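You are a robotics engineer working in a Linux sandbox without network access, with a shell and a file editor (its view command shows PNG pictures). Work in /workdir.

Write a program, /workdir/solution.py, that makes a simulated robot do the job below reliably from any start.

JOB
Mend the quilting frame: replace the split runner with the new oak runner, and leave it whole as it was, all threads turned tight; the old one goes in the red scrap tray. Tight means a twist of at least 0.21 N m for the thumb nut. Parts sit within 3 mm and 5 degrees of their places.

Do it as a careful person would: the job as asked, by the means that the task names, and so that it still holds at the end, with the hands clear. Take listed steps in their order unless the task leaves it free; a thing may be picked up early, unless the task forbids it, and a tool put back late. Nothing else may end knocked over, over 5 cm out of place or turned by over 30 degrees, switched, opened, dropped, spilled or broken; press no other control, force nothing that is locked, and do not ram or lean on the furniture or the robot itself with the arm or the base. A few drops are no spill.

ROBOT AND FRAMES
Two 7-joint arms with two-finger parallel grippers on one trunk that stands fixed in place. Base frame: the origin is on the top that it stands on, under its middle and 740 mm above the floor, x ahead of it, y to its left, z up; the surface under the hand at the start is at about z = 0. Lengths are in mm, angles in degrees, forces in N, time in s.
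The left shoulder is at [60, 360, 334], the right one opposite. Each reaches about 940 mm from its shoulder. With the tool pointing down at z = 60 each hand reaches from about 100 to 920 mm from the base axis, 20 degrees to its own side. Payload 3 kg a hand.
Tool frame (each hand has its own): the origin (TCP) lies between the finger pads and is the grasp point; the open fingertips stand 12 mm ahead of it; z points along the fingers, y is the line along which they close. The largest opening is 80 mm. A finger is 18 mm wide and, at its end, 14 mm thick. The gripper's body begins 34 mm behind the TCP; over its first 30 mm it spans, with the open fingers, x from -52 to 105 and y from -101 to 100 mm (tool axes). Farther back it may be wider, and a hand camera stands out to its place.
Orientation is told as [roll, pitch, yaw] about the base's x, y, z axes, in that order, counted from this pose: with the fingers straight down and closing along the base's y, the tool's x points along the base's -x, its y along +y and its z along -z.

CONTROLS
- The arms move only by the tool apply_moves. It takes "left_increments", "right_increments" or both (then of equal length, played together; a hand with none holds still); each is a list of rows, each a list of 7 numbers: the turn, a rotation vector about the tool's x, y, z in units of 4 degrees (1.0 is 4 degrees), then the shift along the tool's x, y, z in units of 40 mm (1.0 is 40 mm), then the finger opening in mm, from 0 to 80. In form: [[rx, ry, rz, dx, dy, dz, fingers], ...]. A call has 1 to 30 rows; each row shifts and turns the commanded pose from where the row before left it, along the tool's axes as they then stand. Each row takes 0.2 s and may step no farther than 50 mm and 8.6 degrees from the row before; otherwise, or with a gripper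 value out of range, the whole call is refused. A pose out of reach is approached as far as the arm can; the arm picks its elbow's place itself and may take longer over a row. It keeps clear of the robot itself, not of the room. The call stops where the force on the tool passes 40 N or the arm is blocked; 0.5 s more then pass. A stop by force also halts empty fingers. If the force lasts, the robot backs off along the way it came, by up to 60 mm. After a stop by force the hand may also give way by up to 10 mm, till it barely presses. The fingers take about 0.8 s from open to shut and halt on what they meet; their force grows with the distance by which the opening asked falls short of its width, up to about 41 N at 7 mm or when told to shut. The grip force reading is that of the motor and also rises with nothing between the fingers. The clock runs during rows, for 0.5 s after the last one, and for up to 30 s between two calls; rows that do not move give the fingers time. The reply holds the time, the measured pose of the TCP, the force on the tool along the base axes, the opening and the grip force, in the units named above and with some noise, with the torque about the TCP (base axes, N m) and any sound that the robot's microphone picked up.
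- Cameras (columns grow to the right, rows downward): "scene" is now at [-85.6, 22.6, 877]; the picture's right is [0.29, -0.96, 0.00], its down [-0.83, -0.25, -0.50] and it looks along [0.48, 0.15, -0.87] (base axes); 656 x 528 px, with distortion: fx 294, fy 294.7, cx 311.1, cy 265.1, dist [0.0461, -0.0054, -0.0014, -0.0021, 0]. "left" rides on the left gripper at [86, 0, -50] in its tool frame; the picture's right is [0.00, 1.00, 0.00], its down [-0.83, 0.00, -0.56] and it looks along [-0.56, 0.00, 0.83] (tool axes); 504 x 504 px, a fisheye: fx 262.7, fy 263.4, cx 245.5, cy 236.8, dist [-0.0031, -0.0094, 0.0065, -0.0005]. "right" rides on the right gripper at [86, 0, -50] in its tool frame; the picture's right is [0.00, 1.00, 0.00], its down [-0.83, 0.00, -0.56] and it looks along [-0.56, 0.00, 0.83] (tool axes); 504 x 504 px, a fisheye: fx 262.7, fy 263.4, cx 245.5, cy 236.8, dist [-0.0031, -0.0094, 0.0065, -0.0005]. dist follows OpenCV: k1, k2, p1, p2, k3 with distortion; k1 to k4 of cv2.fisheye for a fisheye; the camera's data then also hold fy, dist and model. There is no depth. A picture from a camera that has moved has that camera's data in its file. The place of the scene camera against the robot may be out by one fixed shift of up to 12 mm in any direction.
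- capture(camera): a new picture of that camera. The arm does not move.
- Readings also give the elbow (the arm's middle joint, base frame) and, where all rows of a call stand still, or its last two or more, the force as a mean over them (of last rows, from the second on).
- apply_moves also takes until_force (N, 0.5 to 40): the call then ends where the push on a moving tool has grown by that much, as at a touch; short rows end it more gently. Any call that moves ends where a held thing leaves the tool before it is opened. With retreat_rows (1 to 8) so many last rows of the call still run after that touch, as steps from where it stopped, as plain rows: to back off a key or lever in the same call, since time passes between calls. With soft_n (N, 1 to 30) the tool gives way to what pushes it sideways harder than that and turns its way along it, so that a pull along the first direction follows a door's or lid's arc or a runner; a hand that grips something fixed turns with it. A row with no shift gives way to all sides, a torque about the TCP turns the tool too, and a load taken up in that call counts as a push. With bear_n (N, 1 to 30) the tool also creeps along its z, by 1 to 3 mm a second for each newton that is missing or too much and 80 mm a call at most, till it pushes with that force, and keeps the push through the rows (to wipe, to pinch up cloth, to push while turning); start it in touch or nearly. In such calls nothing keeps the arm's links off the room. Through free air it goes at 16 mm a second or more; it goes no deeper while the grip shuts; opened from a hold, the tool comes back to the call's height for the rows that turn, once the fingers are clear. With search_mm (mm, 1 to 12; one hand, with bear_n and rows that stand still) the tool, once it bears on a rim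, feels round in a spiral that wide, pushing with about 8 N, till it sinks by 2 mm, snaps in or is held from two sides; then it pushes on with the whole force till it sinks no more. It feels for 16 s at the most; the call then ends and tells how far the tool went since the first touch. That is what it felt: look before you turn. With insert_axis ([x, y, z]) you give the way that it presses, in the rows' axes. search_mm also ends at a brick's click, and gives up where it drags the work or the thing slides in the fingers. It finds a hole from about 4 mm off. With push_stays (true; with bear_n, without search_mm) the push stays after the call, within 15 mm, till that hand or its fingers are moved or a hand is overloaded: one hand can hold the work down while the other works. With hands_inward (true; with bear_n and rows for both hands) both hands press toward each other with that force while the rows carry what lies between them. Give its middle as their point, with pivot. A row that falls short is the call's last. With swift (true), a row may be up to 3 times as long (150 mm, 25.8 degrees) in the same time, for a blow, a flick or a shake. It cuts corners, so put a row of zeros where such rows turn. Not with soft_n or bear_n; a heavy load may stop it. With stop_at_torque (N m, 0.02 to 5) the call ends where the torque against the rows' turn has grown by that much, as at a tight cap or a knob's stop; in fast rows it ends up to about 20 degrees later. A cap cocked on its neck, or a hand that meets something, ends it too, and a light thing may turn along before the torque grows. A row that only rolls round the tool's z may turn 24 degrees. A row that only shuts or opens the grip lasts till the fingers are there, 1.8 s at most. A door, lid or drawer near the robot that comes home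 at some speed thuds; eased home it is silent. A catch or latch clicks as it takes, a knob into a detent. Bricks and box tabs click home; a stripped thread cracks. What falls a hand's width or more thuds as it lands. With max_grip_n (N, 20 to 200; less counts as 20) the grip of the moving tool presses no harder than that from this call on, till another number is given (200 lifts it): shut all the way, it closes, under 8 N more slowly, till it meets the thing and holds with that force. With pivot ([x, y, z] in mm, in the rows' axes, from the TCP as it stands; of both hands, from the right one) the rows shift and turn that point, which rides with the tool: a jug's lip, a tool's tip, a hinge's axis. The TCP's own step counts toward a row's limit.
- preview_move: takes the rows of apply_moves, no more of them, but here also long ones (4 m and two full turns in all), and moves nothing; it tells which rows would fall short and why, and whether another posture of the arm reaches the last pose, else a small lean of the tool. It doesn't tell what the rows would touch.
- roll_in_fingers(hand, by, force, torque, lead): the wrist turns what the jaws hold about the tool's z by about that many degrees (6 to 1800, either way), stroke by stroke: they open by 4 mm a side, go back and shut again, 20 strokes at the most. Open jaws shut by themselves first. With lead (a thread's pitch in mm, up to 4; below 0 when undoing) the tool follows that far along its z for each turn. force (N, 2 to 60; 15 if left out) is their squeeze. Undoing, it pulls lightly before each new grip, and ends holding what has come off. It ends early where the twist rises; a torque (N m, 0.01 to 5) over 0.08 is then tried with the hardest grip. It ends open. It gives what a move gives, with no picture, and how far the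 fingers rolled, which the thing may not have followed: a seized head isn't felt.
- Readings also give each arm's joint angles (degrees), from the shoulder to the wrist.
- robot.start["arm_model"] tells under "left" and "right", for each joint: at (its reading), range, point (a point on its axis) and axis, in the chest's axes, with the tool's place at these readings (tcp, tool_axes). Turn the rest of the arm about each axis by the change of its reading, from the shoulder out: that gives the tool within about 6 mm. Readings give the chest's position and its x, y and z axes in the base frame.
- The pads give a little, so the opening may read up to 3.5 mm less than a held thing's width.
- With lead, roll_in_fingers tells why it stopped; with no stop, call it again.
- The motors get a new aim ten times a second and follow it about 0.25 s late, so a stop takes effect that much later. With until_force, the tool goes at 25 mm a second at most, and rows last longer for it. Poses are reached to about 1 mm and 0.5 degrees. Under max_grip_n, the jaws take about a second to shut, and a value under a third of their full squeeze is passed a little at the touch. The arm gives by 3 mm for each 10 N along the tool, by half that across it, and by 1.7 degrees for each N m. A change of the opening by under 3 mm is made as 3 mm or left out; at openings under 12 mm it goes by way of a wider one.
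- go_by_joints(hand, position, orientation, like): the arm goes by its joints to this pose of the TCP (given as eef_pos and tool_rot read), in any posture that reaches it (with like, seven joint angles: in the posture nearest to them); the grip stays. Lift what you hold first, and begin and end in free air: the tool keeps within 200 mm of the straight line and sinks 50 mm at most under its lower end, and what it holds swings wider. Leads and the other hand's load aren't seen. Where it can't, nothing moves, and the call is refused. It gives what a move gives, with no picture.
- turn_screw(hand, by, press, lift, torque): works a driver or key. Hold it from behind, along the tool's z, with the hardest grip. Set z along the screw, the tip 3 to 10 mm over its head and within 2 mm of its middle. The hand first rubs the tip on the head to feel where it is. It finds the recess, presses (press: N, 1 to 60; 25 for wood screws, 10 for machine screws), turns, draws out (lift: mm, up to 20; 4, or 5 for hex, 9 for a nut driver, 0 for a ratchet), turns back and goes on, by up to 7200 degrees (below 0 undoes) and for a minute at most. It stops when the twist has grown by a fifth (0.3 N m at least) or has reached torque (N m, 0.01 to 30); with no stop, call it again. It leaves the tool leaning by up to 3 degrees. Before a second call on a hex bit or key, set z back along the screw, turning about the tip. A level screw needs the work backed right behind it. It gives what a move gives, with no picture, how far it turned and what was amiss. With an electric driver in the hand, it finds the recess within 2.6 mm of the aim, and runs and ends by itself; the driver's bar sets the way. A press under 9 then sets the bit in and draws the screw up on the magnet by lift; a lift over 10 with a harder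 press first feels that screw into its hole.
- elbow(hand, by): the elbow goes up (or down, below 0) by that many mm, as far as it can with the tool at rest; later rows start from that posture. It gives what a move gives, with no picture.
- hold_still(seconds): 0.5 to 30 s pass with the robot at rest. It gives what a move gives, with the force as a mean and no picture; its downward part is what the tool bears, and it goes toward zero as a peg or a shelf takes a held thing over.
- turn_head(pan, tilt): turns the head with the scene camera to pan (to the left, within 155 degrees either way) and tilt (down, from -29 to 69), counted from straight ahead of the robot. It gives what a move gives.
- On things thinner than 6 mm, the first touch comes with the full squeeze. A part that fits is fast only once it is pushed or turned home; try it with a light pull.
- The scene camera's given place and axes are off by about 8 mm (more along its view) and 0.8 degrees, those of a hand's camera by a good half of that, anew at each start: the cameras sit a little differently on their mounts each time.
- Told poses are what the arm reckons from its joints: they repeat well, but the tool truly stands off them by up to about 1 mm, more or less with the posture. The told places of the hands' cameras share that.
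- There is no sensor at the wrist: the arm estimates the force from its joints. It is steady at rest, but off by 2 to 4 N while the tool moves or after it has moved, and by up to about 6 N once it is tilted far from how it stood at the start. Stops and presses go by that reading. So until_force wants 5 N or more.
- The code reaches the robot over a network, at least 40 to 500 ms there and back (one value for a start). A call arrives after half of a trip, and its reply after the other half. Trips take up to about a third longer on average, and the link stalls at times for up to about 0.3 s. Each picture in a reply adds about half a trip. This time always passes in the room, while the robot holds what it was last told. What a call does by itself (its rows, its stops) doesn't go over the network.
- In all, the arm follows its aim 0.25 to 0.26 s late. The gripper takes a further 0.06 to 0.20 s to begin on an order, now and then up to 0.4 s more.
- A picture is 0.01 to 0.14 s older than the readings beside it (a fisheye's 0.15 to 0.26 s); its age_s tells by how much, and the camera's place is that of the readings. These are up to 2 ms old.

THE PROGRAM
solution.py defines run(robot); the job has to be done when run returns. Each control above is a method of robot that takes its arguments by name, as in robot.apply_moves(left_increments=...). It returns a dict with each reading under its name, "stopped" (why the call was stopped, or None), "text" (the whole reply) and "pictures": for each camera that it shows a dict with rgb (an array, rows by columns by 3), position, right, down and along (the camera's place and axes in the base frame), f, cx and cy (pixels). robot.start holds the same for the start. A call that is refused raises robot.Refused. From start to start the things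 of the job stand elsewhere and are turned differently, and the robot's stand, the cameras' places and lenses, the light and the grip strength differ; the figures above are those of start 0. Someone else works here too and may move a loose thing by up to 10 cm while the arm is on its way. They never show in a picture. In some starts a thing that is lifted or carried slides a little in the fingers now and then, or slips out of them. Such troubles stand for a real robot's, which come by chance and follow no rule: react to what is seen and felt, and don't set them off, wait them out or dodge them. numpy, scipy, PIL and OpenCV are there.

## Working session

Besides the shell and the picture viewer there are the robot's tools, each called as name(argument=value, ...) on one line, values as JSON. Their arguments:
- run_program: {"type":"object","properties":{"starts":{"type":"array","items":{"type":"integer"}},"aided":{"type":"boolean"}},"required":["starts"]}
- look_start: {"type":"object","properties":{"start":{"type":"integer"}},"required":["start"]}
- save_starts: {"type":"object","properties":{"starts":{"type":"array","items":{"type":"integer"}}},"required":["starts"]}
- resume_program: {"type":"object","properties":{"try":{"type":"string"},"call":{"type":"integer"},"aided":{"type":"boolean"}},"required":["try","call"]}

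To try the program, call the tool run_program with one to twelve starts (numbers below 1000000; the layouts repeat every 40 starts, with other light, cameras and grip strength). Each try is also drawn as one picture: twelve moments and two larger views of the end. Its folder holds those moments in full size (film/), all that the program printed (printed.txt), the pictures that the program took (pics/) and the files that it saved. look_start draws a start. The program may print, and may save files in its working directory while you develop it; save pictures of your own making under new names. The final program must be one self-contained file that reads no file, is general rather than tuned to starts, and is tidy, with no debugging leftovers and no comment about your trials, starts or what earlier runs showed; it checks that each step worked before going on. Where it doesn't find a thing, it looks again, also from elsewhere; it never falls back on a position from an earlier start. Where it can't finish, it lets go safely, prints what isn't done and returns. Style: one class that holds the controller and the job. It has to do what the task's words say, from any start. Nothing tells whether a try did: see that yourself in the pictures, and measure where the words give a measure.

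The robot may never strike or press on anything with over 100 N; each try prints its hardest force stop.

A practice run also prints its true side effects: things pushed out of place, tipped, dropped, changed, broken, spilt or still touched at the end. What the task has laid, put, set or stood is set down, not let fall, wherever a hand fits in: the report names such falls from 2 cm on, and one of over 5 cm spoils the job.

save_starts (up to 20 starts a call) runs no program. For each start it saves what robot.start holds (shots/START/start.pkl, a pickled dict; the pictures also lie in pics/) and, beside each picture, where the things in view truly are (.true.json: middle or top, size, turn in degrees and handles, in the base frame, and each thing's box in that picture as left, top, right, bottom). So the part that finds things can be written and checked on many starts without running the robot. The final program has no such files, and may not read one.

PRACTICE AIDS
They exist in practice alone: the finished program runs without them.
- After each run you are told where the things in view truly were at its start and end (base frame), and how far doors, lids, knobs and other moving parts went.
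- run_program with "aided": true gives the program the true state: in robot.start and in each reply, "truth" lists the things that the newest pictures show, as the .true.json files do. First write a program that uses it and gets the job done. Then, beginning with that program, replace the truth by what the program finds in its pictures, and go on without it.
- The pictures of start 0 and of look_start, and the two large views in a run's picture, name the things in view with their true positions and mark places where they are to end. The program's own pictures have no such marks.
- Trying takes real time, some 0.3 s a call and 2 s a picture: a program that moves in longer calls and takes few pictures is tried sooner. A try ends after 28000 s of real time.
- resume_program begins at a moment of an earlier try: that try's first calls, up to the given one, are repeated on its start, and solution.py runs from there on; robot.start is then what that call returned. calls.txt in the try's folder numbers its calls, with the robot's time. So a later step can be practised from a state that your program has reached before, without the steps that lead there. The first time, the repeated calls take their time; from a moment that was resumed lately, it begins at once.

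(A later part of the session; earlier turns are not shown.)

View /workdir/runs/023_start176/film.png

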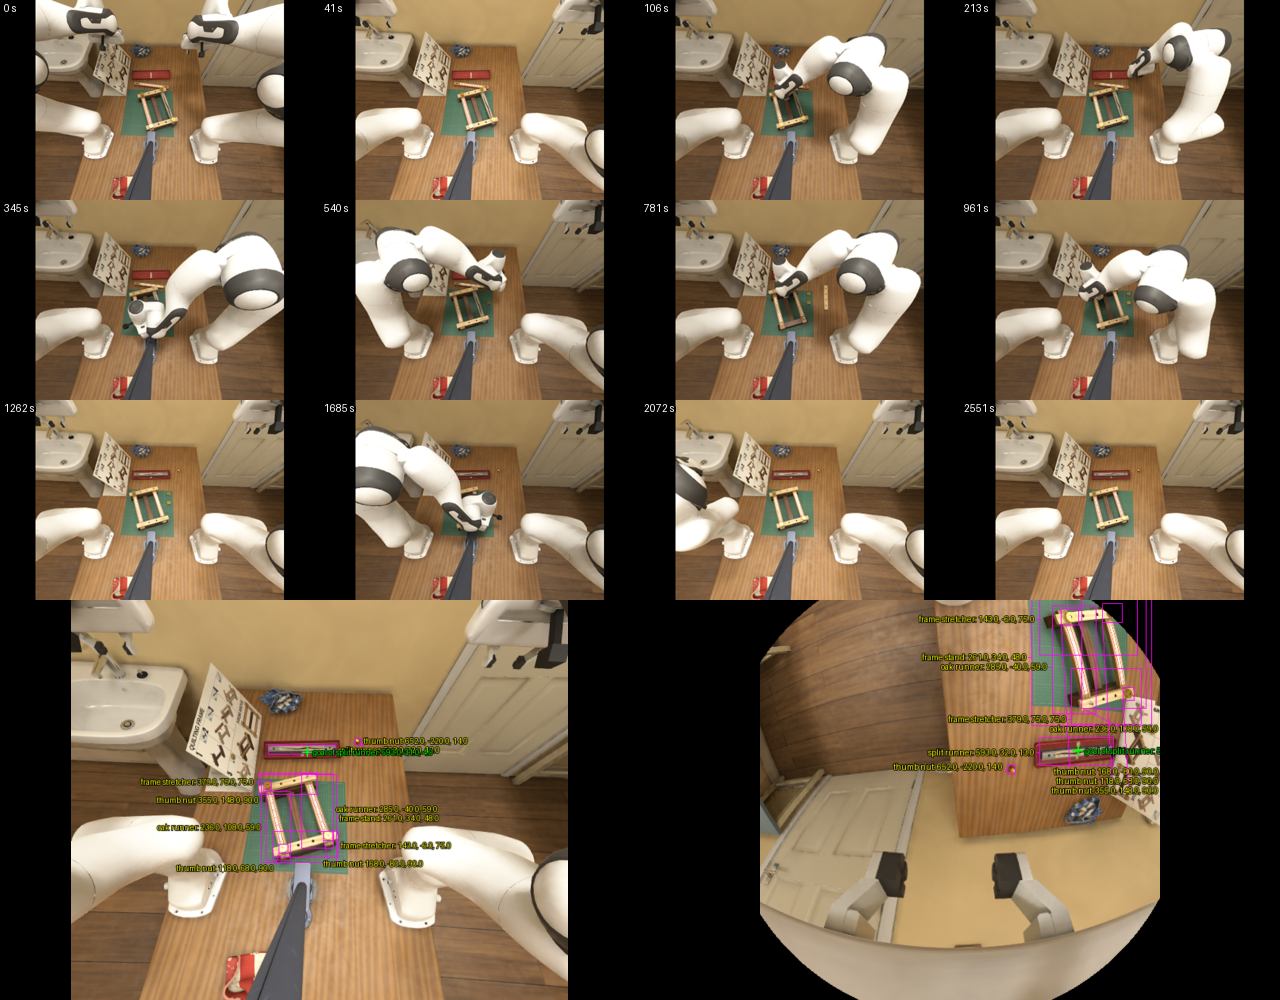

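```bash
cd /workdir; sed -n 620,1130p solution.py
```

```text
    def station(self, hand, tool):
        """A level hand's azimuth and distance from its shoulder, its height and its last joint's angle."""
        x, y = tool[:2, 3] - self.shoulder[hand][:2]
        azimuth = np.degrees(np.arctan2(y, x))
        middle = np.mean(WRIST)
        wrist = middle + wrap(HANDS[hand] * (azimuth - heading(tool)) - middle)
        return np.array([azimuth, np.hypot(x, y), tool[2, 3], wrist])

    def at_station(self, hand, station):
        azimuth, radius, z, wrist = station
        x, y = self.shoulder[hand][:2] + radius * np.array([np.cos(np.radians(azimuth)), np.sin(np.radians(azimuth))])
        return pose(x, y, z, azimuth - HANDS[hand] * wrist)

    def slopes(self, hand, station):
        """How steeply upper arm and forearm rise at a station, with the elbow up in the arm's own plane."""
        out, up = station[1:3] + WRIST_AT - [0, self.shoulder[hand][2]]
        span = np.hypot(out, up)
        bends = np.arccos(np.clip((LIMBS ** 2 + span ** 2 - LIMBS[::-1] ** 2) / (2 * LIMBS * span), -1, 1))
        return np.degrees(np.arctan2(up, out) + bends * SIDES)

    def sweep(self, hand, start, end):
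        """The poses that a hand passes while its joints turn evenly from one station to another."""
        stations = np.linspace(start, end, 12)
        slopes = np.radians(np.linspace(self.slopes(hand, start), self.slopes(hand, end), 12))
        wrists = np.c_[np.cos(slopes) @ LIMBS, np.sin(slopes) @ LIMBS + self.shoulder[hand][2]]
        stations[:, 1:3] = wrists - WRIST_AT
        return [self.at_station(hand, station) for station in stations]

    def lean(self, hand, station):
        """By how much too far an elbow that is drawn back stands out to its side, where a wall may be."""
        behind = max(0.0, -LIMBS[0] * np.cos(np.radians(self.slopes(hand, station)[0])))
        return max(0.0, HANDS[hand] * behind * np.sin(np.radians(station[0])) - 50)

    def by_joints(self, hand, target, like):
        """Goes by the joints to a pose. Tells whether it got there."""
        orientation = Rotation.from_matrix(target[:3, :3]).as_euler('xyz', degrees=True)
        try:
            reply = self.call('go_by_joints', hand=hand, position=target[:3, 3].tolist(),
                              orientation=orientation.tolist(), like=[float(angle) for angle in like])
        except self.robot.Refused:
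            return False
        self.resting[hand] = False
        self.aim[hand] = self.reading(hand) if reply['stopped'] else target
        self.check_hold(hand)
        return not reply['stopped']

    def swing(self, hand, station):
        upper, fore = self.slopes(hand, station)
        like = [HANDS[hand] * station[0], 75.4 - upper, 0, 26.8 + upper - fore, 0, 77.8 + fore, station[3]]
        return self.by_joints(hand, self.at_station(hand, station), like)

    def routes(self, hand, start, end):
        """Ways to a station, each a list of stations; first that which keeps the hand and its load clearest."""
        obstacles, thing = self.obstacles(), self.held[hand]
        load = np.empty((0, 3)) if thing is None else carry(thing.grip, footprint(thing.form))
        points = np.vstack([HAND_POINTS, load])

        def cost(stations):
            tools = [tool for a, b in zip([start, *stations], stations) for tool in self.sweep(hand, a, b)]
            gaps = np.array([self.gap(carry(tool, points), obstacles) for tool in tools])
            lean = sum(self.lean(hand, self.station(hand, tool)) for tool in tools)
            return (np.maximum(0, 25 - gaps) + 10 * np.maximum(0, 8 - gaps)).sum() + 5 * lean + 5 * len(stations)

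        least = cost([end])
        if least < 15:
            yield [end]
        routes = [] if least < 15 else [[end]]
        for share, radius, higher in product((0, 0.5, 1), (None, 340, 420, 560), (0, 90)):
            hub = start + share * (end - start)
            hub[1:3] = radius or hub[1], min(hub[2] + higher, REST[2])
            routes.append([np.r_[hub[:3], start[3]], np.r_[hub[:3], end[3]], end])
        yield from sorted(routes, key=cost)

    def lift(self, hand):
        height = self.tool(hand)[2, 3]
        return height > TRAVEL - 5 or self.rise(hand, TRAVEL - height)

    def go(self, hand, end):
        """Lifts a hand and brings it to a station, by another way if the first fails."""
        for rank in (0, 1, 3, 6):
            self.lift(hand)
            route = next(islice(self.routes(hand, self.station(hand, self.tool(hand)), end), rank, None))
            if all(self.swing(hand, station) for station in route):
                return
        self.barred.append((hand, self.at_station(hand, end)))
        raise RuntimeError(f'the {hand} arm found no way')

    def travel(self, hand, target):
        """Brings a hand over the things on the table to a level pose that is no lower than TRAVEL."""
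        self.rest(OTHER[hand])
        self.lift(hand)
        target = levelled(target, max(TRAVEL, target[2, 3]))
        start, end = self.station(hand, self.tool(hand)), self.station(hand, target)
        near = np.linalg.norm(target[:3, 3] - self.tool(hand)[:3, 3]) < 100 and abs(end[3] - start[3]) < 30
        if not (near and self.glide(hand, target)):
            self.go(hand, end)

    def rest(self, hand):
        """Puts an arm up and to its own side, out of the other's way and of the scene camera's view."""
        if not self.resting[hand]:
            self.go(hand, np.array([-HANDS[hand] * REST[0], *REST[1:], 0.0]))
            self.resting[hand] = True

    # ------------------------------------------------------------ room to work

    def where(self, thing, stand=None):
        return (self.stand if stand is None else stand) @ thing.seat if thing.mounted else thing.pose

    def obstacles(self, without=(), stand=None, frame=True, spots=False):
        """The upright solids round the work: robot, frame, loose things and, if asked, the spots kept for them."""
        stand = self.stand if stand is None else stand
        placed = [(solid(33, 33, 0, 900, axis=2), np.eye(4)), (solid(76, 76, 0, 108, axis=2), np.eye(4))]
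        placed += [(solid(95, 95, 0, 420, axis=2), pose(*shoulder[:2])) for shoulder in self.shoulder.values()]
        if self.leaflet is not None:
            placed += [(body, self.leaflet) for body in LEAFLET_SOLIDS]
        if frame and stand is not None:
            placed += [(body, stand) for body in STAND.solids]
        for thing in self.parts:
            if any(thing is other for other in without):
                continue
            lies = thing.grip is None and (frame and stand is not None if thing.mounted else thing.pose is not None)
            places = [self.where(thing, stand) if lies and not thing.lost else None, thing.spot if spots else None]
            placed += [(thing.form.solids[0], matrix) for matrix in places if matrix is not None]
        middles = np.array([carry(matrix, body.middle) for body, matrix in placed])
        halves = np.array([body.half for body, _ in placed])
        return SimpleNamespace(middle=middles[:, :2], half=halves[:, :2], top=middles[:, 2] + halves[:, 2],
                               axes=np.array([matrix[:2, :2] for _, matrix in placed]),
                               round=np.array([body.axis == 2 for body, _ in placed]))

    def on_map(self, name, points):
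        cells = np.round((points[:, :2] - MAP_MIDDLE) / MAP_CELL).astype(int).clip(-MAP_HALF, MAP_HALF) + MAP_HALF
        return getattr(self.maps, name)[cells[:, 1], cells[:, 0]]

    def gap(self, points, obstacles):
        """The least level distance of the points from anything that stands as high as they are."""
        local = np.einsum('pki,kij->pkj', points[:, None, :2] - obstacles.middle, obstacles.axes)
        over = np.abs(local) - obstacles.half
        distance = np.where(obstacles.round, np.linalg.norm(local, axis=2) - obstacles.half[:, 0],
                            np.linalg.norm(over.clip(0), axis=2) + over.max(2).clip(None, 0))
        gap = np.where(points[:, 2:] < obstacles.top + 2, distance, 999).min()
        if self.maps is not None:
            for name, height in (('clutter', 70), ('tall', 300)):
                gap = min(gap, np.where(points[:, 2] < height, self.on_map(name, points), 999).min())
        return gap

    def strain(self, hand, tool, obstacles, margin=10.0, any_wrist=False):
        """By how many mm a hand's pose is out of reach or too near to something; 0 if it is good."""
        station, points = self.station(hand, tool), carry(tool, HAND_POINTS)
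        radius, wrist, place, shoulder = station[1], station[3], tool[:2, 3], self.shoulder[hand][:2]
        other = self.shoulder[OTHER[hand]][:2]
        nearest = shoulder + (place - shoulder) * np.clip(-shoulder @ (place - shoulder) / radius ** 2, 0, 1)
        parked = other + REST[1] * np.array([np.cos(np.radians(REST[0])), HANDS[hand] * np.sin(np.radians(REST[0]))])
        gap = self.gap(points, obstacles)
        excess = [REACH[0] - radius, radius - REACH[1], 5 * (radius - REACH[1] - 20), 2 * (margin - gap), -5 * gap,
                  150 - np.linalg.norm(points[:, :2] - other, axis=1).min(), 170 - np.linalg.norm(place - parked),
                  40 - place[0], self.lean(hand, station), 105 - np.linalg.norm(nearest)]
        excess += [AWKWARD for name, failed in self.barred
                   if name == hand and apart(failed, tool) < 40 and abs(wrap(heading(failed) - heading(tool))) < 20]
        if not any_wrist:
            excess += [10 * (WRIST[0] - wrist), 10 * (wrist - WRIST[1])]
        return np.maximum(0, excess).sum()

    def goals(self, thing, target, stand=None):
        """The poses that a part may take at its 'seat', its 'spot' or in the 'tray', each with a cost."""
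        stand = self.stand if stand is None else stand
        if target == 'tray':
            place = self.tray.pose @ pose(z=4)
        else:
            place = stand @ thing.seat if target == 'seat' else thing.spot
        if not thing.form.round:
            reversed_cost = 6 if thing.form is STRETCHER and target == 'seat' else 0
            return [(place, 0), (place @ pose(yaw=180), reversed_cost)]
        outward = np.degrees(np.arctan2(*(place[:2, 3] - stand[:2, 3])[::-1]))
        return [(pose(*place[:3, 3], outward + turn), abs(turn) / 100 * (target == 'seat'))
                for turn in range(-180, 180, 30)]

    def wrist_way(self, hand, tool):
        return abs(self.station(hand, tool)[3] - self.state[hand + '_joint angles'][6])

    def best_goal(self, hand, grip, goals, obstacles):
        """The cost of the goal that a hand best brings a part to, and that goal."""
        hold = np.linalg.inv(grip)
        return min(((cost + self.strain(hand, goal @ hold, obstacles) + self.wrist_way(hand, goal @ hold) / 500, goal)
                    for goal, cost in goals), key=lambda option: option[0])

    def best_grip(self, thing, source, goals, obstacles, hands=HANDS):
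        """The hand and grip with which a part is best taken at source and brought to one of the goals.

        A goal out of reach counts only so much, since the other hand can take the part over from the table.
        """
        loose = source is thing.pose and not thing.mounted
        farthest = max(0, thing.form.half[0] - (10 if loose else 90))
        offsets = sorted((offset for offset in range(-140, 141, 20) if abs(offset) <= farthest), key=abs)
        depth, options = thing.form.depth, []
        for hand, offset in product(hands, offsets):
            cost = abs(offset) / 15 + 10 * (abs(offset) > OFF_CENTRE)
            cost += (hand not in self.calibrated) + 0.2 * self.resting[hand]
            if options and cost >= min(option.cost for option in options):
                continue
            if thing.form.round:
                tools = [pose(*source[:2, 3], source[2, 3] + depth, yaw) for yaw in range(0, 360, 30)]
                grips = [pose(z=-depth)] * len(tools)
                if thing.mounted:
                    cost += max(self.strain(hand, tool, obstacles, any_wrist=True) for tool in tools)
            else:
                grips = [pose(offset, 0, -depth, yaw) for yaw in (0, 180)]
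                tools = [source @ np.linalg.inv(grip) for grip in grips]
            onward = [self.best_goal(hand, grip, goals, obstacles)[0] if goals else 0 for grip in grips[:2]]
            for k, (tool, grip) in enumerate(zip(tools, grips)):
                own = self.strain(hand, tool, obstacles) + self.wrist_way(hand, tool) / 500
                own += min(onward[k % 2], AWKWARD + 5)
                options.append(SimpleNamespace(hand=hand, tool=tool, grip=grip, cost=cost + own))
        return min(options, key=lambda option: option.cost)

    def handiness(self, thing, place, obstacles):
        """How much more it costs each hand than the better one to get at a part in a place."""
        costs = np.array([self.best_grip(thing, place, [], obstacles, [hand]).cost for hand in HANDS])
        return costs - costs.min()

    def keep_spot(self, thing):
        """Chooses bare table near the frame for a part to wait on, handy for bringing it there and for fetching it."""
        seat, obstacles, rim = self.stand @ thing.seat, self.obstacles([thing, self.tray]), footprint(thing.form)
        fetch = self.handiness(thing, self.goals(thing, 'tray' if thing is self.split else 'seat')[0][0], obstacles)
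        if thing.grip is None:
            bring = self.handiness(thing, self.where(thing), obstacles)
        else:
            bring = np.array([0 if self.held[hand] is thing else np.inf for hand in HANDS])
        obstacles = self.obstacles([thing], spots=True)
        grid = np.array(list(product(range(-440, 441, 20), repeat=2))) + self.stand[:2, 3]
        grid = grid[self.on_map('bare', grid) >= 30]
        costs = np.linalg.norm(grid - seat[:2, 3], axis=1) / 100
        reach = np.min([np.linalg.norm(grid - shoulder[:2], axis=1) for shoulder in self.shoulder.values()], 0)
        costs += ((380 - reach).clip(0) + (reach - 670).clip(0) + (240 - np.linalg.norm(grid, axis=1)).clip(0)) / 25
        for place in self.shunned:
            costs += (100 - np.linalg.norm(grid - place, axis=1)).clip(0)
        if self.leaflet is not None:
            local = np.abs((grid - self.leaflet[:2, 3]) @ self.leaflet[:2, :2]) - LEAFLET_SOLIDS[0].half[:2]
            costs += (170 - np.linalg.norm(local.clip(0), axis=1)).clip(0) / 12
        yaws = (0,) if thing.form.round else heading(seat) + np.arange(0, 180, 22.5)
        best, room = (np.inf, None), 18.0 + TIP * (thing.form.roll == 90)
        for index in np.argsort(costs):
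            if costs[index] >= best[0]:
                break
            for yaw in yaws:
                thing.spot = pose(*grid[index], 0, yaw)
                points = carry(thing.spot, rim)
                beyond, gap = self.on_map('beyond', points).max(), self.gap(points, obstacles)
                cost = (costs[index] + beyond / 60 + max(0, beyond - 80) / 3
< truncated lines 251-270 >
...ng.seat, goals, self.obstacles([*gone, self.tray], stand)).cost
        obstacles = self.obstacles([*gone, self.new], stand)
        return total + self.best_grip(self.new, self.new.pose, self.goals(self.new, 'seat', stand), obstacles).cost

    def best_slide(self, stand, axis, distance):
        """The bar, and the grip on it, by which the frame is best slid along one of its axes."""
        end = stand @ nudge(distance * np.eye(6)[axis])
        bars = self.stretchers if axis == 0 else (self.sound, self.split, self.new)
        bars = [bar for bar in bars if bar.mounted]
        if not bars:
            return SimpleNamespace(cost=np.inf)
        obstacles, options = self.obstacles(frame=False), []
        for bar, hand, yaw in product(bars, HANDS, (0, 180)):
            grip = pose(z=-19 if axis else -15, yaw=yaw)
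            tools = [place @ bar.seat @ np.linalg.inv(grip) for place in (stand, end)]
            wrists = [self.station(hand, tool)[3] for tool in tools]
            cost = sum(self.strain(hand, tool, obstacles) for tool in tools) + 100 * (abs(wrists[0] - wrists[1]) > 90)
            cost += (bar.seat[axis, 3] * distance < 0) + 2 * (hand not in self.calibrated)
            options.append(SimpleNamespace(bar=bar, hand=hand, tool=tools[0], grip=grip, cost=cost))
        best = min(options, key=lambda option: option.cost)
        rim = np.vstack([carry(pose(0, s * STUD_Y, FOOT_TOP), footprint(RUNNER)) for s in SIDES]
                        + [carry(pose(x, 0, 0, yaw), footprint(STRETCHER) * [1, 1.3, 1])
                           for x, yaw in ((-STUD_X, 90), (0, 0), (STUD_X, 90))])
        gaps = [self.gap(carry(stand @ nudge(way * np.eye(6)[axis]), rim), obstacles)
                for way in np.linspace(0, distance, 8)]
        best.cost += 5 * max(0, min(20, gaps[0] - 2) - min(gaps))
        best.cost += max(0, self.on_map('beyond', carry(end, rim)).max() - 130)
        return best

    def plan_slides(self, strain):
        """The shortest slides of the frame, each (axis, distance), that leave little strain where it then stands."""
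        def effort(slides):
            return sum(4 + abs(distance) / 40 for _, distance in slides)

        steps = [d for d in range(-210, 211, 30) if d]
        plans = [[]] + [[(axis, d)] for axis in (0, 1) for d in steps]
        plans += [[(axis, a), (1 - axis, b)] for axis in (0, 1) for a in steps for b in steps]
        best = (np.inf, [])
        for slides in sorted(plans, key=effort):
            cost, stand = effort(slides), self.stand
            if cost + 4 >= best[0]:
                break
            for axis, distance in slides:
                cost += self.best_slide(stand, axis, distance).cost
                stand = stand @ nudge(distance * np.eye(6)[axis])
            if cost + 4 < best[0]:
                best = min(best, (cost + strain(stand), slides), key=lambda option: option[0])
        return best[1]

    # ------------------------------------------------------------ seeing

    def frame_model(self):
        return [(STAND, np.eye(4))] + [(thing.form, thing.seat) for thing in self.parts if thing.mounted]

    def look(self, hand):
        """A view from a hand's camera; it also follows what the hand holds."""
        self.pause(hand)
        view = view_of(self.call('capture', camera=hand)['pictures'][hand], self.correction[hand], self.clarity[hand])
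        view.hand = view.told @ np.linalg.inv(self.mount[hand])
        self.bias[hand] = np.linalg.inv(self.reading(hand)) @ view.hand
        view.blocks = [(hand_solids(self.state[hand + '_grip_width']), view.hand)]
        thing = self.held[hand]
        if thing is not None:
            self.follow(view, thing)
            view.blocks.append((thing.form.solids, view.hand @ thing.grip))
        return view

    def follow(self, view, thing):
        """Measures how a held part sits in the fingers: once as it is taken, and then by how its look changes."""
        model, to_hand = [(thing.form, np.eye(4))], np.linalg.inv(view.hand)
        if thing.looks is None:
            spread = (0.3, 1, 0.6, 0.1, 0.1, 1) if thing.form.round else (3, 2, 0.5, 0.5, 0.5, 2)
            thing.grip = to_hand @ fit([view], model, view.hand @ thing.grip, spread, (2, 2, 1, 0.5)).pose
            thing.looks = to_hand @ fit([view], model, view.hand @ thing.grip, IN_FINGERS, (1, 0.5, 0.5)).pose
            thing.first_looks = thing.looks
            return
        before, prior = view.hand @ thing.looks, view.hand @ thing.first_looks
        result = fit([view], model, before, IN_FINGERS, (2, 1, 0.5, 0.5), prior)
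        points = seen_edges(view, model, result.pose)[:, :3]
        moves = project(view, carry(result.pose, points)) - project(view, carry(before, points))
        if result.score > 0.55 and np.percentile(np.linalg.norm(moves, axis=1), 80) < 0.8:
            return
        starts = [view.hand @ pose(0, 0, z, 0, pitch) @ thing.looks for z, pitch in product((0, -3, -6), (-8, 0, 8))]
        results = [fit([view], model, start, IN_FINGERS, (5, 5, 3, 2, 1, 0.5), prior) for start in starts]
        looks = to_hand @ max([result] + results, key=lambda found: found.score * found.support).pose
        thing.grip, thing.looks = looks @ np.linalg.inv(thing.looks) @ thing.grip, looks

    def behind(self, view, placed):
        """The view, less what these shapes, each with its pose, cover in it."""
        return SimpleNamespace(**{**vars(view), 'blocks': view.blocks + [(form.solids, at) for form, at in placed]})

    def surroundings(self, thing):
        """The shapes and poses of the stand and of the other parts whose places are known."""
        others = [other for other in self.parts if other is not thing and other is not self.tray
                  and other.grip is None and not other.lost and self.where(other) is not None]
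        return [(STAND, self.stand)] + [(other.form, self.where(other)) for other in others]

    def recognise(self, view, model, guess, radius, cell, turn=40, spread=LEVEL, allowed=lambda place: True):
        """The best fit of a model within radius of a guess, and turn degrees of its heading."""
        extent = max(np.abs(seat[:2, 3]).max() + form.half[0] for form, seat in model)
        yaws = [0] if turn == 0 else np.arange(-turn, turn + 1e-6, 100 * cell / extent)
        starts = [guess] + search(view, model, guess[:3, 3], radius, heading(guess) + np.array(yaws), cell, 4)
        results = [fit([view], model, start, spread, (cell + 1, cell + 1, 2, 1, 1)) for start in starts]
        return max(results, key=lambda found: found.score * found.support * allowed(found.pose)
                   * (1.25 if apart(found.pose, guess) < 8 else 1))

    def see_frame(self, view, radius=130):
        """Finds the frame, as far as it is built, in a hand's view."""
        model = self.frame_model()
        result = fit([view], model, levelled(self.stand, 0), LEVEL, (3, 2, 1, 1))
        if result.score < 0.72 or apart(result.pose, self.stand) > 3:
            result = self.recognise(view, model, levelled(self.stand, 0), radius, 2.5)
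        if result.score < 0.6 or result.support < 40:
            return False
        self.stand = levelled(result.pose, result.pose[2, 3])
        return True

    def plausible(self, view, thing, form, place):
        """Whether the tray is red inside its rim at a place; whether a part is borne there and runs through nothing."""
        if thing is self.tray:
            edges = moved(place, seen_edges(view, [(TRAY, np.eye(4))], place))
            inside = (edges[:, :3] + 12 * edges[:, 6:9])[edges[:, 2] > place[2, 3] + 10]
            colours = sample(view.image, project(view, inside)[None])[0] if len(inside) else np.zeros((1, 3))
            return np.mean(colours[:, 0] > 1.8 * colours[:, 1]) > 0.6
        around = self.surroundings(thing)
        spine = carry(place, np.linspace([-0.8, 0, 1], [0.8, 0, 1], 9) * form.half)
        props = around + [(TRAY, self.tray.pose)] * (self.tray.pose is not None)
        borne = place[2, 3] < 8 or depth_in(props, carry(place, footprint(form)), 9).max() > 0
        return borne and np.mean(depth_in(around, spine, [4, 4, 1]) > 0) < 0.4

    def see_loose(self, view, thing, radius=130, turn=40):
        """Finds a part that is neither mounted nor held. One never seen before is supposed at the likeliest place."""
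        def allowed(place):
            return self.plausible(view, thing, thing.form, place)

        view, far = self.behind(view, self.surroundings(thing)), not hasattr(view, 'hand')
        cell, spread = (4.0, FAR) if far else (2.0, FLAT if thing is self.tray else LEVEL)
        guess = pose(*MAP_MIDDLE) if thing.pose is None else thing.pose if thing.fallen else levelled(thing.pose, 0)
        result = self.recognise(view, [(thing.form, np.eye(4))], guess, radius, cell, 0 if thing.form.round else turn,
                                spread, allowed)
        there = apart(result.pose, guess) < 8
        if there and (thing.fallen or thing.form.roll):
            found = result.score > 0.45 and result.doubt[1] < 1
        else:
            least = 0.55 if there else 0.62 if far or thing is self.tray else 0.7
            found = result.score > least and result.doubt[:2].max() < cell
        found = found and result.support > (16 if thing.forms is NUTS else 30) and allowed(result.pose)
        if found or thing.pose is None:
            thing.pose = result.pose if thing.fallen else levelled(result.pose, 0 if far else result.pose[2, 3])
        return found

    def see_mounted(self, view, thing, spread=(1, 1, 3, 2, 2, 0.5)):
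        """The fit of one part on the frame, by itself."""
        others = [(other.form, self.where(other)) for other in self.parts if other.mounted and other is not thing]
        return fit([self.behind(view, others)], [(thing.form, np.eye(4))], self.where(thing), spread, (2, 2, 1, 1))

    def sits(self, view, thing):
        """Whether a part is seen at its seat."""
        result = self.see_mounted(view, thing)
        error = difference(self.where(thing), result.pose)
        return (result.score > 0.5 and np.linalg.norm(error[:3]) < 2.5
                and (thing.form is NUT or np.abs(error[3:]).max() < 2))

    def studs(self, view):
        """The stand's pose by the studs and the nuts on them, for the bars have play."""
        fast = [(form, seat) for form, seat in self.frame_model() if form is STAND or form is NUT]
        bars = [(bar.form, self.where(bar)) for bar in self.parts if bar.mounted and bar.form is not NUT]
        result = fit([self.behind(view, bars)], fast, self.stand, (0.4, 0.4, 0.1, 0.01, 0.01, 0.15), (1, 0.7, 0.7))
        return levelled(result.pose, self.stand[2, 3])

    def vantage(self, place, z, yaws, hands=HANDS):
        """The hand and pose nearest to above a place from which it can look."""
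        obstacles, shifts = self.obstacles(), (0, 40, -40, 80, -80, 120, -120, 170, -170, 230, -230)
        options = [(np.hypot(x, y) / 20 + 3 * (hand not in self.calibrated), hand, pose(*place + [x, y], z, yaw))
                   for hand, yaw, x, y in product(hands, yaws, shifts, shifts)]
        return min(options, key=lambda option: option[0] + self.strain(*option[1:], obstacles, 20.0))[1:]

    def calibrate(self, hand):
        """Finds how a hand's camera truly sits, from views of the frame from four sides."""
        views, matches, mounts = [], [], []
        first, height = self.station(hand, self.stand)[0] - HANDS[hand] * (WRIST[1] - 15), 0.0
        for k, (side, z) in enumerate([(0, 230), (70, 180), (-70, 180), (0, 230), (70, 200)]):
            yaw = first + HANDS[hand] * 67.5 * k
            place = carry(pose(*self.stand[:2, 3], 0, yaw), [0, side, 0])[:2]
            self.travel(hand, self.vantage(place, z, [yaw], [hand])[1])
            view = self.look(hand)
            mounts.append(difference(self.mount[hand], np.linalg.inv(self.reading(hand)) @ view.told))
            for z in height + np.array([0, 7, -7, 14, -14, 21, -21]):
                found = self.recognise(view, self.frame_model(), raised(self.stand, z), 130, 3.0, spread=LOOSE)
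                found = fit([view], self.frame_model(), found.pose, LOOSE, (3, 2, 1, 1))
                if found.score > 0.68:
                    break
            else:
                continue
            height = found.pose[2, 3]
            if views and apart(found.pose, self.stand) > 30:
                views, matches = [], []
            self.stand = levelled(found.pose, 0)
            if self.split.mounted and not self.calibrated and self.redness(view, found.pose) < 0:
                self.stand, found.pose = self.stand @ pose(yaw=180), found.pose @ pose(yaw=180)
            views.append(view)
            matches.append(match(view, self.frame_model(), found.pose, 1))
        if len(views) < 4:
            return False
        prior, stand, correction = self.stand, self.stand, self.correction[hand]
        for widen in (4, 1, 0, 0, 0):
            matches = [SimpleNamespace(**{**vars(m), 'window': np.full(len(m.window), 1.5 * widen)}) if widen
                       else match(m.view, self.frame_model(), stand, 1) for m in matches]
            result = solve(matches, stand, prior, (30, 30, 0.1, 0.05, 0.05, 5), correction)
            stand, correction = result.pose, result.correction
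            for view in views:
                view.camera = view.told @ nudge(correction)
        if result.score < 0.7:
            return False
        self.stand, self.correction[hand] = levelled(stand, 0), correction
        self.mount[hand] = self.mount[hand] @ nudge(np.mean(mounts, 0))
        self.clarity[hand] = min(1.0, self.clarity[hand] * result.score / 0.88)
        self.calibrated.add(hand)
        return True

    def redness(self, view, stand):
        """How much redder the runner taken for the sound one is than that taken for the split one, which is grey."""
        top = np.array([(x, y, 18) for x in range(-80, 81, 8) for y in (-12.5, -6, 6, 12.5)])
        colours = [sample(view.image, project(view, carry(stand @ bar.seat, top))[None])[0]
                   for bar in (self.sound, self.split)]
        sound, split = (np.median((colour[:, 0] + 10) / (colour[:, 1] + 10)) for colour in colours)
        return sound - split

    def ready(self, hand):
        """Calibrates a hand's camera if that is still to do, asking less of its pictures with each try."""
        if hand in self.calibrated:
            return
        for clarity in (1.0, 0.9, 0.8):
            self.clarity[hand] = clarity
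            if self.calibrate(hand):
                return
        raise RuntimeError(f'the {hand} camera could not be checked against the frame')

    def scene_view(self):
        for hand in HANDS:
            self.rest(hand)
        view = view_of(self.call('capture', camera='scene')['pictures']['scene'], self.correction['scene'])
        self.see_leaflet(view)
```

```bash
cd /workdir; sed -n 1130,1560p solution.py
```

```text
        self.see_leaflet(view)
        return view

    def see_leaflet(self, view):
        found = find_leaflet(view)
        self.leaflet = self.leaflet if found is None else found

    def find_frame(self):
        """Looks for the frame all over the table with the scene camera, turning the head if need be."""
        pan, tilt = self.state['head pan, tilt']
        for turn in (0, 30, -30):
            if turn:
                self.call('turn_head', pan=pan + turn, tilt=tilt)
            guess = pose(*MAP_MIDDLE) if self.stand is None else levelled(self.stand, 0)
            result = self.recognise(self.scene_view(), self.frame_model(), guess, 480, 4.0, 90, FAR)
            if result.score > 0.55:
                self.stand = levelled(result.pose, 0)
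                return
        raise RuntimeError('the frame was not found')

    def overlook(self, place, z, yaws):
        """A view from above a place."""
        hand, tool = self.vantage(place, z, yaws)
        self.ready(hand)
        self.travel(hand, tool)
        return self.look(hand)

    def sight_frame(self):
        """Finds the frame from high above it; from other sides, and with the scene camera, if need be."""
        for attempt in range(4):
            if attempt == 2:
                self.find_frame()
            yaws = heading(self.stand) + 90 * attempt + np.array([0, 180])
            if self.see_frame(self.overlook(self.stand[:2, 3], 240, yaws), 250):
                return
        raise RuntimeError('the frame was not found')

    def sight(self, thing):
        """Finds a loose part from high above where it is supposed to be, or else by a search."""
        for turn in (0, 90):
            view = self.overlook(thing.pose[:2, 3], 240, heading(thing.pose) + turn + np.array([0, 180]))
            if self.see_loose(view, thing, 280, 90):
                return
        self.find_lost(thing)

    def candidates(self, views, thing, middle):
        """Fits, in all the views at once, of a part near middle: on any of its sides and at any height."""
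        for form, view, z in product(thing.forms, views, (0, 25, 50, 68, 82)):
            model, long = [(form, np.eye(4))], form.half[0] > 50
            yaws = [0] if form.round else np.arange(0, 180 if long else 360, 250 / form.half[0])
            for start in search(view, model, np.r_[middle, z], 170, yaws, 2.5, 2 if long else 4):
                start = fit([view], model, start, FALLEN, (4, 3, 2)).pose
                for turn in (0, 180) if long and form.roll == 90 else (0,):
                    found = fit(views, model, start @ pose(yaw=turn), FALLEN, (8, 5, 4, 2, 1, 1))
                    if found.pose[2, 3] > -3 and self.plausible(view, thing, form, found.pose):
                        yield SimpleNamespace(form=form, **vars(found))

    def find_lost(self, thing):
        """Finds a part however it has come to rest, from three sides; where it went missing, then all over."""
        thing.lost, last = True, thing.pose[:2, 3]
        places = sorted(product((220, 500), (-300, 0, 300, 560)), key=lambda place: np.linalg.norm(place - last))
        for attempt, middle in enumerate([last, last, *np.array(places)]):
            views = []
            back, z = (130, 180) if attempt == 1 else (0, 220)
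            for yaw in 60 * attempt + np.array([0, 120, 240]):
                place = carry(pose(*middle, 0, yaw), [-back, 0, 0])[:2]
                views.append(self.overlook(place, z, yaw + np.array([0, 30, -30])))
                self.see_frame(views[-1], 30)
            views = [self.behind(view, self.surroundings(thing)) for view in views]
            best = max(self.candidates(views, thing, middle), key=lambda found: found.score ** 2 * found.support,
                       default=None)
            bar = thing.forms is not NUTS and thing is not self.tray
            score, support = (0.72 if attempt == 0 else 0.66, 100) if bar else (0.6, 36)
            if best is not None and best.score > score and best.support > support:
                thing.form, thing.pose, thing.lost = best.form, best.pose, False
                thing.fallen = best.pose[2, 3] > 2.5
                return
        raise LookupError(f'{thing.name} was not found')

    def survey(self):
        """Takes stock with the scene camera: the new runner, the tray, and where the table is bare."""
        view, model = self.scene_view(), self.frame_model()
        found = self.recognise(view, model, self.stand, 130, 4.0, spread=FAR)
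        if apart(found.pose, self.stand) < 45 and not self.correction['scene'].any():
            matches = [match(view, model, found.pose, 4)]
            matches[0].window = 4 * matches[0].window
            self.correction['scene'] = solve(matches, self.stand, self.stand, [0.1] * 6, np.zeros(6)).correction
            view.camera = view.told @ nudge(self.correction['scene'])
            self.see_leaflet(view)
        elif apart(found.pose, self.stand) > 20 and found.score > 0.55:
            self.stand = levelled(found.pose, 0)
        for thing in (self.tray, self.new):
            if not self.see_loose(view, thing, 480, 90):
                self.sight(thing)
                view = self.scene_view()
        maps = self.chart(view)
        if self.maps is not None:
            maps.beyond = self.maps.beyond
        self.maps = maps

    def chart(self, view):
        """Maps of the table: distances from what isn't bare table, from clutter, from tall things and from the work."""
        colours, known = plan_view(view, MAP_MIDDLE, MAP_HALF, MAP_CELL, 0)
        axis = np.arange(-MAP_HALF, MAP_HALF + 1) * MAP_CELL
        points = np.dstack(np.meshgrid(axis + MAP_MIDDLE[0], axis + MAP_MIDDLE[1], 0.0)).reshape(-1, 3)
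        eye = view.camera[:3, 3]
        rays = unit(points - eye)
        limbs = [(np.zeros(3), np.array([0, 0, 150.0]), 70)]
        for hand, shoulder in self.shoulder.items():
            elbow, tip = np.array(self.state[hand + '_elbow']), self.tool(hand)[:3, 3]
            limbs += [(shoulder * [1, 1, 0], shoulder, 140), (shoulder, elbow, 110), (elbow, tip + [0, 0, 200], 110),
                      (tip + [0, 0, 200], tip + [0, 0, 50], 135)]
        for first, second, radius in limbs:
            for centre in np.linspace(first, second, 8):
                known &= (np.linalg.norm(np.cross(centre - eye, rays), axis=1) > radius).reshape(known.shape)
        things = [(form, self.stand @ seat) for form, seat in self.frame_model()]
        things += [(thing.form, thing.pose) for thing in self.parts if not thing.mounted and thing.pose is not None]
        leaflet = [] if self.leaflet is None else [(LEAFLET_SOLIDS, self.leaflet)]
        for solids, matrix in [(form.solids, matrix) for form, matrix in things] + leaflet:
            known &= ~hidden(eye, points, matrix, solids, 14).reshape(known.shape)

        level = np.log(cv2.GaussianBlur(colours, (0, 0), 1.0) + 10)
        hue, light = level[..., 0] - level[..., 1], level.mean(2)
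        near = np.linalg.norm(points[:, :2] - self.stand[:2, 3], axis=1).reshape(known.shape) < 350
        wood = known & near & (hue > np.median(hue[known & near & (hue > 0.2)]) - 0.1)
        hue, light = hue - np.median(hue[wood]), light - np.median(light[wood])
        mat = without_specks((hue < -0.45) & (light < 0.1) & (level[..., 1] > level[..., 2]))
        corners = np.vstack([carry(matrix, footprint(form.solids[0])) for form, matrix in things])
        corners = np.vstack([corners[:, :2], points[(mat & known).ravel(), :2], [(0, 0)]])
        work = np.zeros(known.shape, np.uint8)
        cv2.fillConvexPoly(work, cv2.convexHull(((corners - MAP_MIDDLE) / MAP_CELL + MAP_HALF).astype(np.int32)), 1)

        known_wood = known & (distance_from(mat) > 10)
        strange = without_specks(known_wood & (np.abs(hue) > 0.13))
        other = without_specks(known_wood & ((np.abs(hue) > 0.09) | (light < -0.35)))
        tall = strange & (distance_from(without_specks(strange & (light > 0.15))) < 40)
        return SimpleNamespace(bare=distance_from(other | ~known), inland=distance_from(other),
                               clutter=distance_from(strange) - distance_from(~strange),
                               tall=distance_from(tall) - distance_from(~tall), beyond=distance_from(work > 0))

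    # ------------------------------------------------------------ taking and laying down

    def let_go(self, hand, z):
        """Opens the fingers and notes the part as lying at height z."""
        thing, self.held[hand] = self.held[hand], None
        thing.pose = levelled(self.tool(hand) @ thing.grip, z)
        thing.grip = thing.looks = None
        self.pause(hand, 2 * thing.form.half[1] + 7)

    def locate(self, view, thing):
        """Where a part is by a close view, or None."""
        if not thing.mounted:
            return thing.pose if self.see_loose(view, thing) else None
        if not self.see_frame(view):
            return None
        result = self.see_mounted(view, thing, (1, 1, 0.1, 0.05, 0.05, 0.5))
        return levelled(result.pose, result.pose[2, 3])

    def approach(self, thing, choose):
        """Brings the open fingers round a part, looking again on the way; choose gives the grip for where it is."""
        self.empty_hands()
        choice = choose()
        for _ in range(8):
            hand = choice.hand
            self.ready(hand)
            place, tool = self.where(thing), self.tool(hand)
            if apart(tool, choice.tool) > 25 or abs(wrap(heading(tool) - heading(choice.tool))) > 15:
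                self.travel(hand, choice.tool)
            self.pause(hand, OPEN)
            over = choice.tool[2, 3] + (50 if choice.tool[2, 3] > 90 else 60)
            near = self.tool(hand)[2, 3] < over + 10
            found = self.locate(self.look(hand), thing)
            if found is None and thing.mounted:
                self.sight_frame()
            elif found is None and (thing.fallen or thing.form.roll):
                self.find_lost(thing)
            elif found is None:
                self.sight(thing)
            if found is None or apart(found, place) > 8 or (
                    not thing.form.round and abs(wrap(heading(found) - heading(place))) > 4):
                self.lift(hand)
                choice = choose()
                if choice.cost > AWKWARD and apart(self.where(thing), place) > 8:
                    raise RuntimeError(f'{thing.name} has been moved to an awkward place')
                continue
            if thing.form.round:
                found = pose(*found[:3, 3], heading(choice.tool))
            choice.tool, choice.found = found @ np.linalg.inv(choice.grip), found
            if not near:
                self.glide(hand, raised(choice.tool, over))
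                continue
            above = pose(z=thing.form.height + 17 + choice.grip[2, 3]) @ choice.tool
            roomy = choice.cost < AWKWARD / 2 and not thing.fallen
            if roomy or self.glide(hand, above, 3.0, until_force=10.0):
                self.settle(hand, above)
                if self.touch_down(hand, choice.tool[2, 3], 8.0) < choice.tool[2, 3] + 2:
                    return choice
            self.lift(hand)
            if not thing.mounted:
                self.barred.append((hand, choice.tool))
                choice = choose()
        raise RuntimeError(f'the fingers could not be brought round {thing.name}')

    def get_at(self, thing, target=None):
        """Brings the fingers round a part so as to suit its target, after moving what is in the way."""
        def choose(stand=None, gone=()):
            obstacles = self.obstacles([thing, *gone] + [self.tray] * (target == 'tray'), stand)
            goals = [] if target is None or thing.form.roll else self.goals(thing, target, stand)
            return self.best_grip(thing, self.where(thing, stand), goals, obstacles)

        def strain(stand):
            cost = choose(stand).cost
            return cost if cost < 2 * AWKWARD else 5 * AWKWARD

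        for other in self.nuts + self.stretchers + [self.new]:
            lies = other is not thing and not (other.mounted or other.lost)
            if lies and choose().cost > max(AWKWARD, choose(gone=[other]).cost + AWKWARD / 2):
                if self.best_grip(other, other.pose, [], self.obstacles([other])).cost < AWKWARD:
                    self.transfer(other, 'spot')
        if choose().cost > AWKWARD and not thing.fallen:
            self.make_room(strain)
        return self.approach(thing, choose)

    def take(self, thing, target):
        """Picks a part up, off the frame or the table, for a target. Gives the hand that holds it."""
        if thing.lost:
            self.find_lost(thing)
        if target == 'spot':
            self.keep_spot(thing)
        choice = self.get_at(thing, target)
        hand = choice.hand
        if thing.mounted and thing.form is NUT:
            self.unscrew(hand, thing)
            thing.grip = pose(z=self.where(thing)[2, 3] - self.tool(hand)[2, 3])
        else:
            self.pause(hand, 0, max_grip_n=FULL)
            thing.grip = np.linalg.inv(self.tool(hand)) @ choice.found
        loose, on_table = not thing.mounted, not (thing.mounted or thing.fallen)
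        self.held[hand], thing.mounted, thing.fallen = thing, False, False
        self.look(hand)
        if loose and not thing.form.round:
            self.trace(hand, self.way_out(hand), until_force=12.0)
        bottom = carry(self.tool(hand) @ thing.grip, footprint(thing.form))[:, 2].min()
        height, load = (12, 8.0) if on_table else (max(12, STUD_TOP + 6 - bottom), 4.5)
        self.draw_off(hand, pose(z=height) @ self.tool(hand), load)
        self.lift(hand)
        return hand

    def way_out(self, hand):
        """The poses through which a hand best draws the bar that it has gripped from under what lies over it."""
        thing = self.held[hand]
        half, hold = thing.form.half, np.linalg.inv(thing.grip)
        points = np.array(list(product(np.linspace(-1, 1, 25), SIDES, (0, 2)))) * (half + [7, 0, 0])
        points = np.vstack([carry(thing.grip, points), HAND_POINTS])
        options = []
        for side, tilt, way in product(SIDES, (0, 8, 16, 24), range(0, 161, 20)):
            end = self.tool(hand) @ thing.grip @ pose(-side * half[0])
            path = [end @ pose(pitch=-side * tilt * share) @ pose(side * (half[0] + way * share)) @ hold
                    for share in np.linspace(0, 1, 8)]
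            swept = np.vstack([carry(tool, points) for tool in path + [pose(z=z) @ path[-1] for z in range(9, 73, 9)]])
            depth = max(0, -5 - swept[:, 2].min(), depth_in(self.surroundings(thing), swept, -1.5).max())
            options.append((depth + way / 100 + tilt / 20, path if way or tilt else []))
        return min(options, key=lambda option: option[0])[1]

    def draw_off(self, hand, target, load=4.5):
        """Lifts the held part clear; sets it back and lets go if it is heavier than load and the frame came along."""
        thing, start = self.held[hand], self.tool(hand)
        self.glide(hand, target, 5.0)
        if self.state[hand + '_contact_force'][2] < -load and not self.see_frame(self.look(hand), 10):
            self.glide(hand, start, 3.0, until_force=15.0)
            self.let_go(hand, 0)
            if thing.form is NUT and apart(thing.pose, self.stand @ thing.seat) < 5:
                thing.mounted, thing.seat = True, raised(thing.seat, STRETCHER_TOP + 3)
            thing.lost = not thing.mounted
            raise RuntimeError(f'{thing.name} clung to the frame')

    def lay_down(self, hand, target):
        """Sets the held part down on its spot or in the tray."""
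        thing = self.held[hand]
        if target == 'tray':
            self.peek(hand, target, lambda view: self.see_loose(view, self.tray))
        else:
            self.keep_spot(thing)
        goal = self.best_goal(hand, thing.grip, self.goals(thing, target), self.obstacles([thing, self.tray]))[1]
        self.shunned.append(goal[:2, 3])
        self.travel(hand, goal @ np.linalg.inv(thing.grip))
        self.look(hand)
        tool = goal @ np.linalg.inv(thing.grip)
        self.glide(hand, raised(tool, self.tool(hand)[2, 3]))
        self.rise(hand, tool[2, 3] + 12 - self.tool(hand)[2, 3], 5.0, until_force=12.0)
        height = self.touch_down(hand, tool[2, 3] - 6) - tool[2, 3]
        if height > 3:
            self.look(hand)
            tool = goal @ np.linalg.inv(thing.grip)
            height = self.touch_down(hand, tool[2, 3] - 6, 9.0) - tool[2, 3]
        if not -4.5 < height < 3:
            self.lift(hand)
            raise RuntimeError(f'there was no bare ground under {thing.name}')
        self.shunned.pop()
        self.let_go(hand, goal[2, 3])
        self.rise(hand, 60)
        thing.fallen, thing.spot = target == 'tray', None
        if not self.see_loose(self.look(hand), thing, 40) or apart(thing.pose, goal) > 15:
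            thing.lost = True
            self.find_lost(thing)
            if target == 'tray' and np.any(np.abs(difference(goal, thing.pose)[:3]) > [25, 30, 4]):
                raise RuntimeError(f'{thing.name} does not lie in the tray')

    def empty_hands(self):
        for hand in HANDS:
            if self.held[hand] is not None:
                self.lay_down(hand, 'spot')

    def peek(self, hand, target, see):
        """Looks past the held part at where it is to go, till that is seen where the hand expects it."""
        thing = self.held[hand]
        back, height = (50, TRAVEL + 40) if target == 'tray' else (0, TRAVEL)
        for attempt in range(6):
            obstacles = self.obstacles([thing, self.tray])
            goal = self.best_goal(hand, thing.grip, self.goals(thing, target), obstacles)[1]
            above = levelled(goal @ np.linalg.inv(thing.grip), height + 20 * attempt)
            stops = [above @ pose(-back, s * (0 if thing.form is NUT else 120)) for s in SIDES]
            stops.sort(key=lambda stop: self.strain(hand, stop, obstacles) + apart(stop, self.stand) / 50)
            self.travel(hand, stops[0])
            view = self.look(hand)
            if see(view) and min(apart(goal, other) for other, _ in self.goals(thing, target)) < 15:
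                return view
        raise RuntimeError(f'the place for {thing.name} was not found')

    def enter(self, hand, goal, mouth):
        """Lowers the held part, level, past a height at which a stud may catch it; in circles if it is caught."""
        thing = self.held[hand]
        for radius in (0, 1.6, 2.4):
            above = raised(goal, mouth + 4) @ np.linalg.inv(thing.grip)
            self.settle(hand, above)
            if radius:
                self.touch_down(hand, above[2, 3] - 3)
                self.circle_down(hand, 4.0, radius)
            self.touch_down(hand, above[2, 3] - 9, 8.0)
            self.look(hand)
            if carry(self.tool(hand) @ thing.grip, 0.8 * footprint(thing.form))[:, 2].max() < mouth - 2.5:
                return True
        return False

    def put_on(self, hand):
        """Lowers the held part over its stud or studs, lets go and checks that it sits."""
        thing = self.held[hand]
        stand = self.studs(self.peek(hand, 'seat', self.see_frame))
        goal = self.best_goal(hand, thing.grip, self.goals(thing, 'seat', stand), self.obstacles([thing]))[1]

        def tool_at(height):
            return raised(goal, stand[2, 3] + height) @ np.linalg.inv(thing.grip)

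        if thing.form is not NUT:
            self.glide(hand, tool_at(STUD_TOP + 24))
        self.glide(hand, tool_at(STUD_TOP + 4), 12.0)
        if not self.see_frame(self.look(hand)) or apart(self.stand, stand) > 2:
            raise RuntimeError('the frame has moved')
        mouths = [STUD_TOP] if thing.form is NUT else [STUD_TOP, STRETCHER_TOP]
        entered = all(self.enter(hand, goal, stand[2, 3] + mouth) for mouth in mouths)
        home = tool_at(thing.seat[2, 3])[2, 3]
        if not entered or all(self.touch_down(hand, home - 5, force) > home + 2 for force in (5.0, 8.0)):
            self.look(hand)
            self.draw_off(hand, tool_at(STUD_TOP + 6))
            raise RuntimeError(f'{thing.name} did not go onto the studs')
        self.let_go(hand, goal[2, 3])
        thing.mounted, thing.spot = True, None
        if not self.seen_sitting(hand, thing):
            thing.mounted, thing.lost = False, True
            raise RuntimeError(f'{thing.name} does not sit in its place')

    def seen_sitting(self, hand, thing):
        """Lifts the hand off a part and checks its seat, by a second view if the first leaves doubt."""
        self.pause(hand, OPEN)
        self.lift(hand)
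        view = self.look(hand)
        if self.see_frame(view) and self.sits(view, thing):
            return True
        view = self.overlook(self.where(thing)[:2, 3], TRAVEL + 30, heading(self.tool(hand)) + np.array([90, -90]))
        return self.see_frame(view) and self.sits(view, thing)

    def pass_over(self, giver):
        """Gives a part that is upside down to the other hand, which faces this one and so has it upright."""
        thing, taker = self.held[giver], OTHER[giver]
        form, (x, y, z) = thing.form, thing.grip[:3, 3]
        self.ready(taker)
        for hand in HANDS:
            self.rest(hand)
        self.pause(taker, OPEN + 10)
        offer = pose(*MEETING, roll=90 * HANDS[giver]) @ pose(yaw=45 * form.round)
        beside = pose(x if form.round else np.copysign(max(abs(x), 35), x), y, z + form.height - form.depth)
        beside = beside @ pose(roll=180) @ pose(yaw=90 * form.round)
        if not (self.by_joints(giver, offer, FACING) and self.by_joints(taker, offer @ beside @ pose(z=90), FACING)):
            raise RuntimeError('the hands could not be brought to face each other')
        try:
            self.settle(taker, self.tool(giver) @ beside @ pose(z=30))
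            if not self.glide(taker, self.tool(giver) @ beside, 3.0, until_force=10.0):
                raise RuntimeError(f'the other hand could not be brought round {thing.name}')
            self.pause(taker, 0, max_grip_n=FULL)
            if abs(self.state[taker + '_grip_width'] - 2 * form.half[1]) > 4.5:
                self.pause(taker, OPEN + 10)
                raise RuntimeError(f'the other hand did not get hold of {thing.name}')
            upright = np.linalg.inv(self.tool(taker)) @ self.tool(giver) @ thing.grip @ pose(z=form.height, roll=180)
            thing.grip = pose(*upright[:3, 3]) if form.round else upright
            thing.form, thing.looks, self.held[giver], self.held[taker] = thing.forms[0], None, None, thing
            self.pause(giver, OPEN + 10)
        finally:
            for hand in (giver, taker):
                self.shift(hand, [0, 0, 90, 0, 0, 0], 10.0)
        return taker

    def set_upright(self, hand):
        """Turns the held part, which came to rest the wrong way up, and leaves it on a spot."""
        thing = self.held[hand]
        if thing.form.roll == 180:
            self.lay_down(self.pass_over(hand), 'spot')
            return
        self.lay_down(hand, 'spot')
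        hand = self.get_at(thing).hand
        start, across = self.tool(hand), OPEN / 2 - 1 - thing.form.half[1]
        for way, height in ((0, 0), (9, 10), (25, 14)):
            self.glide(hand, pose(*(across + way) * thing.pose[:2, 1], height) @ start, 3.0, until_force=10.0)
        self.find_lost(thing)

    def transfer(self, thing, target):
        """Brings a part to its 'spot', its 'seat' or the 'tray'; by way of a spot if that takes both hands."""
        hand = next((hand for hand in HANDS if self.held[hand] is thing), None) or self.take(thing, target)
        for _ in range(3):
            if thing.form.roll:
                self.set_upright(hand)
                hand = self.take(thing, target)
```

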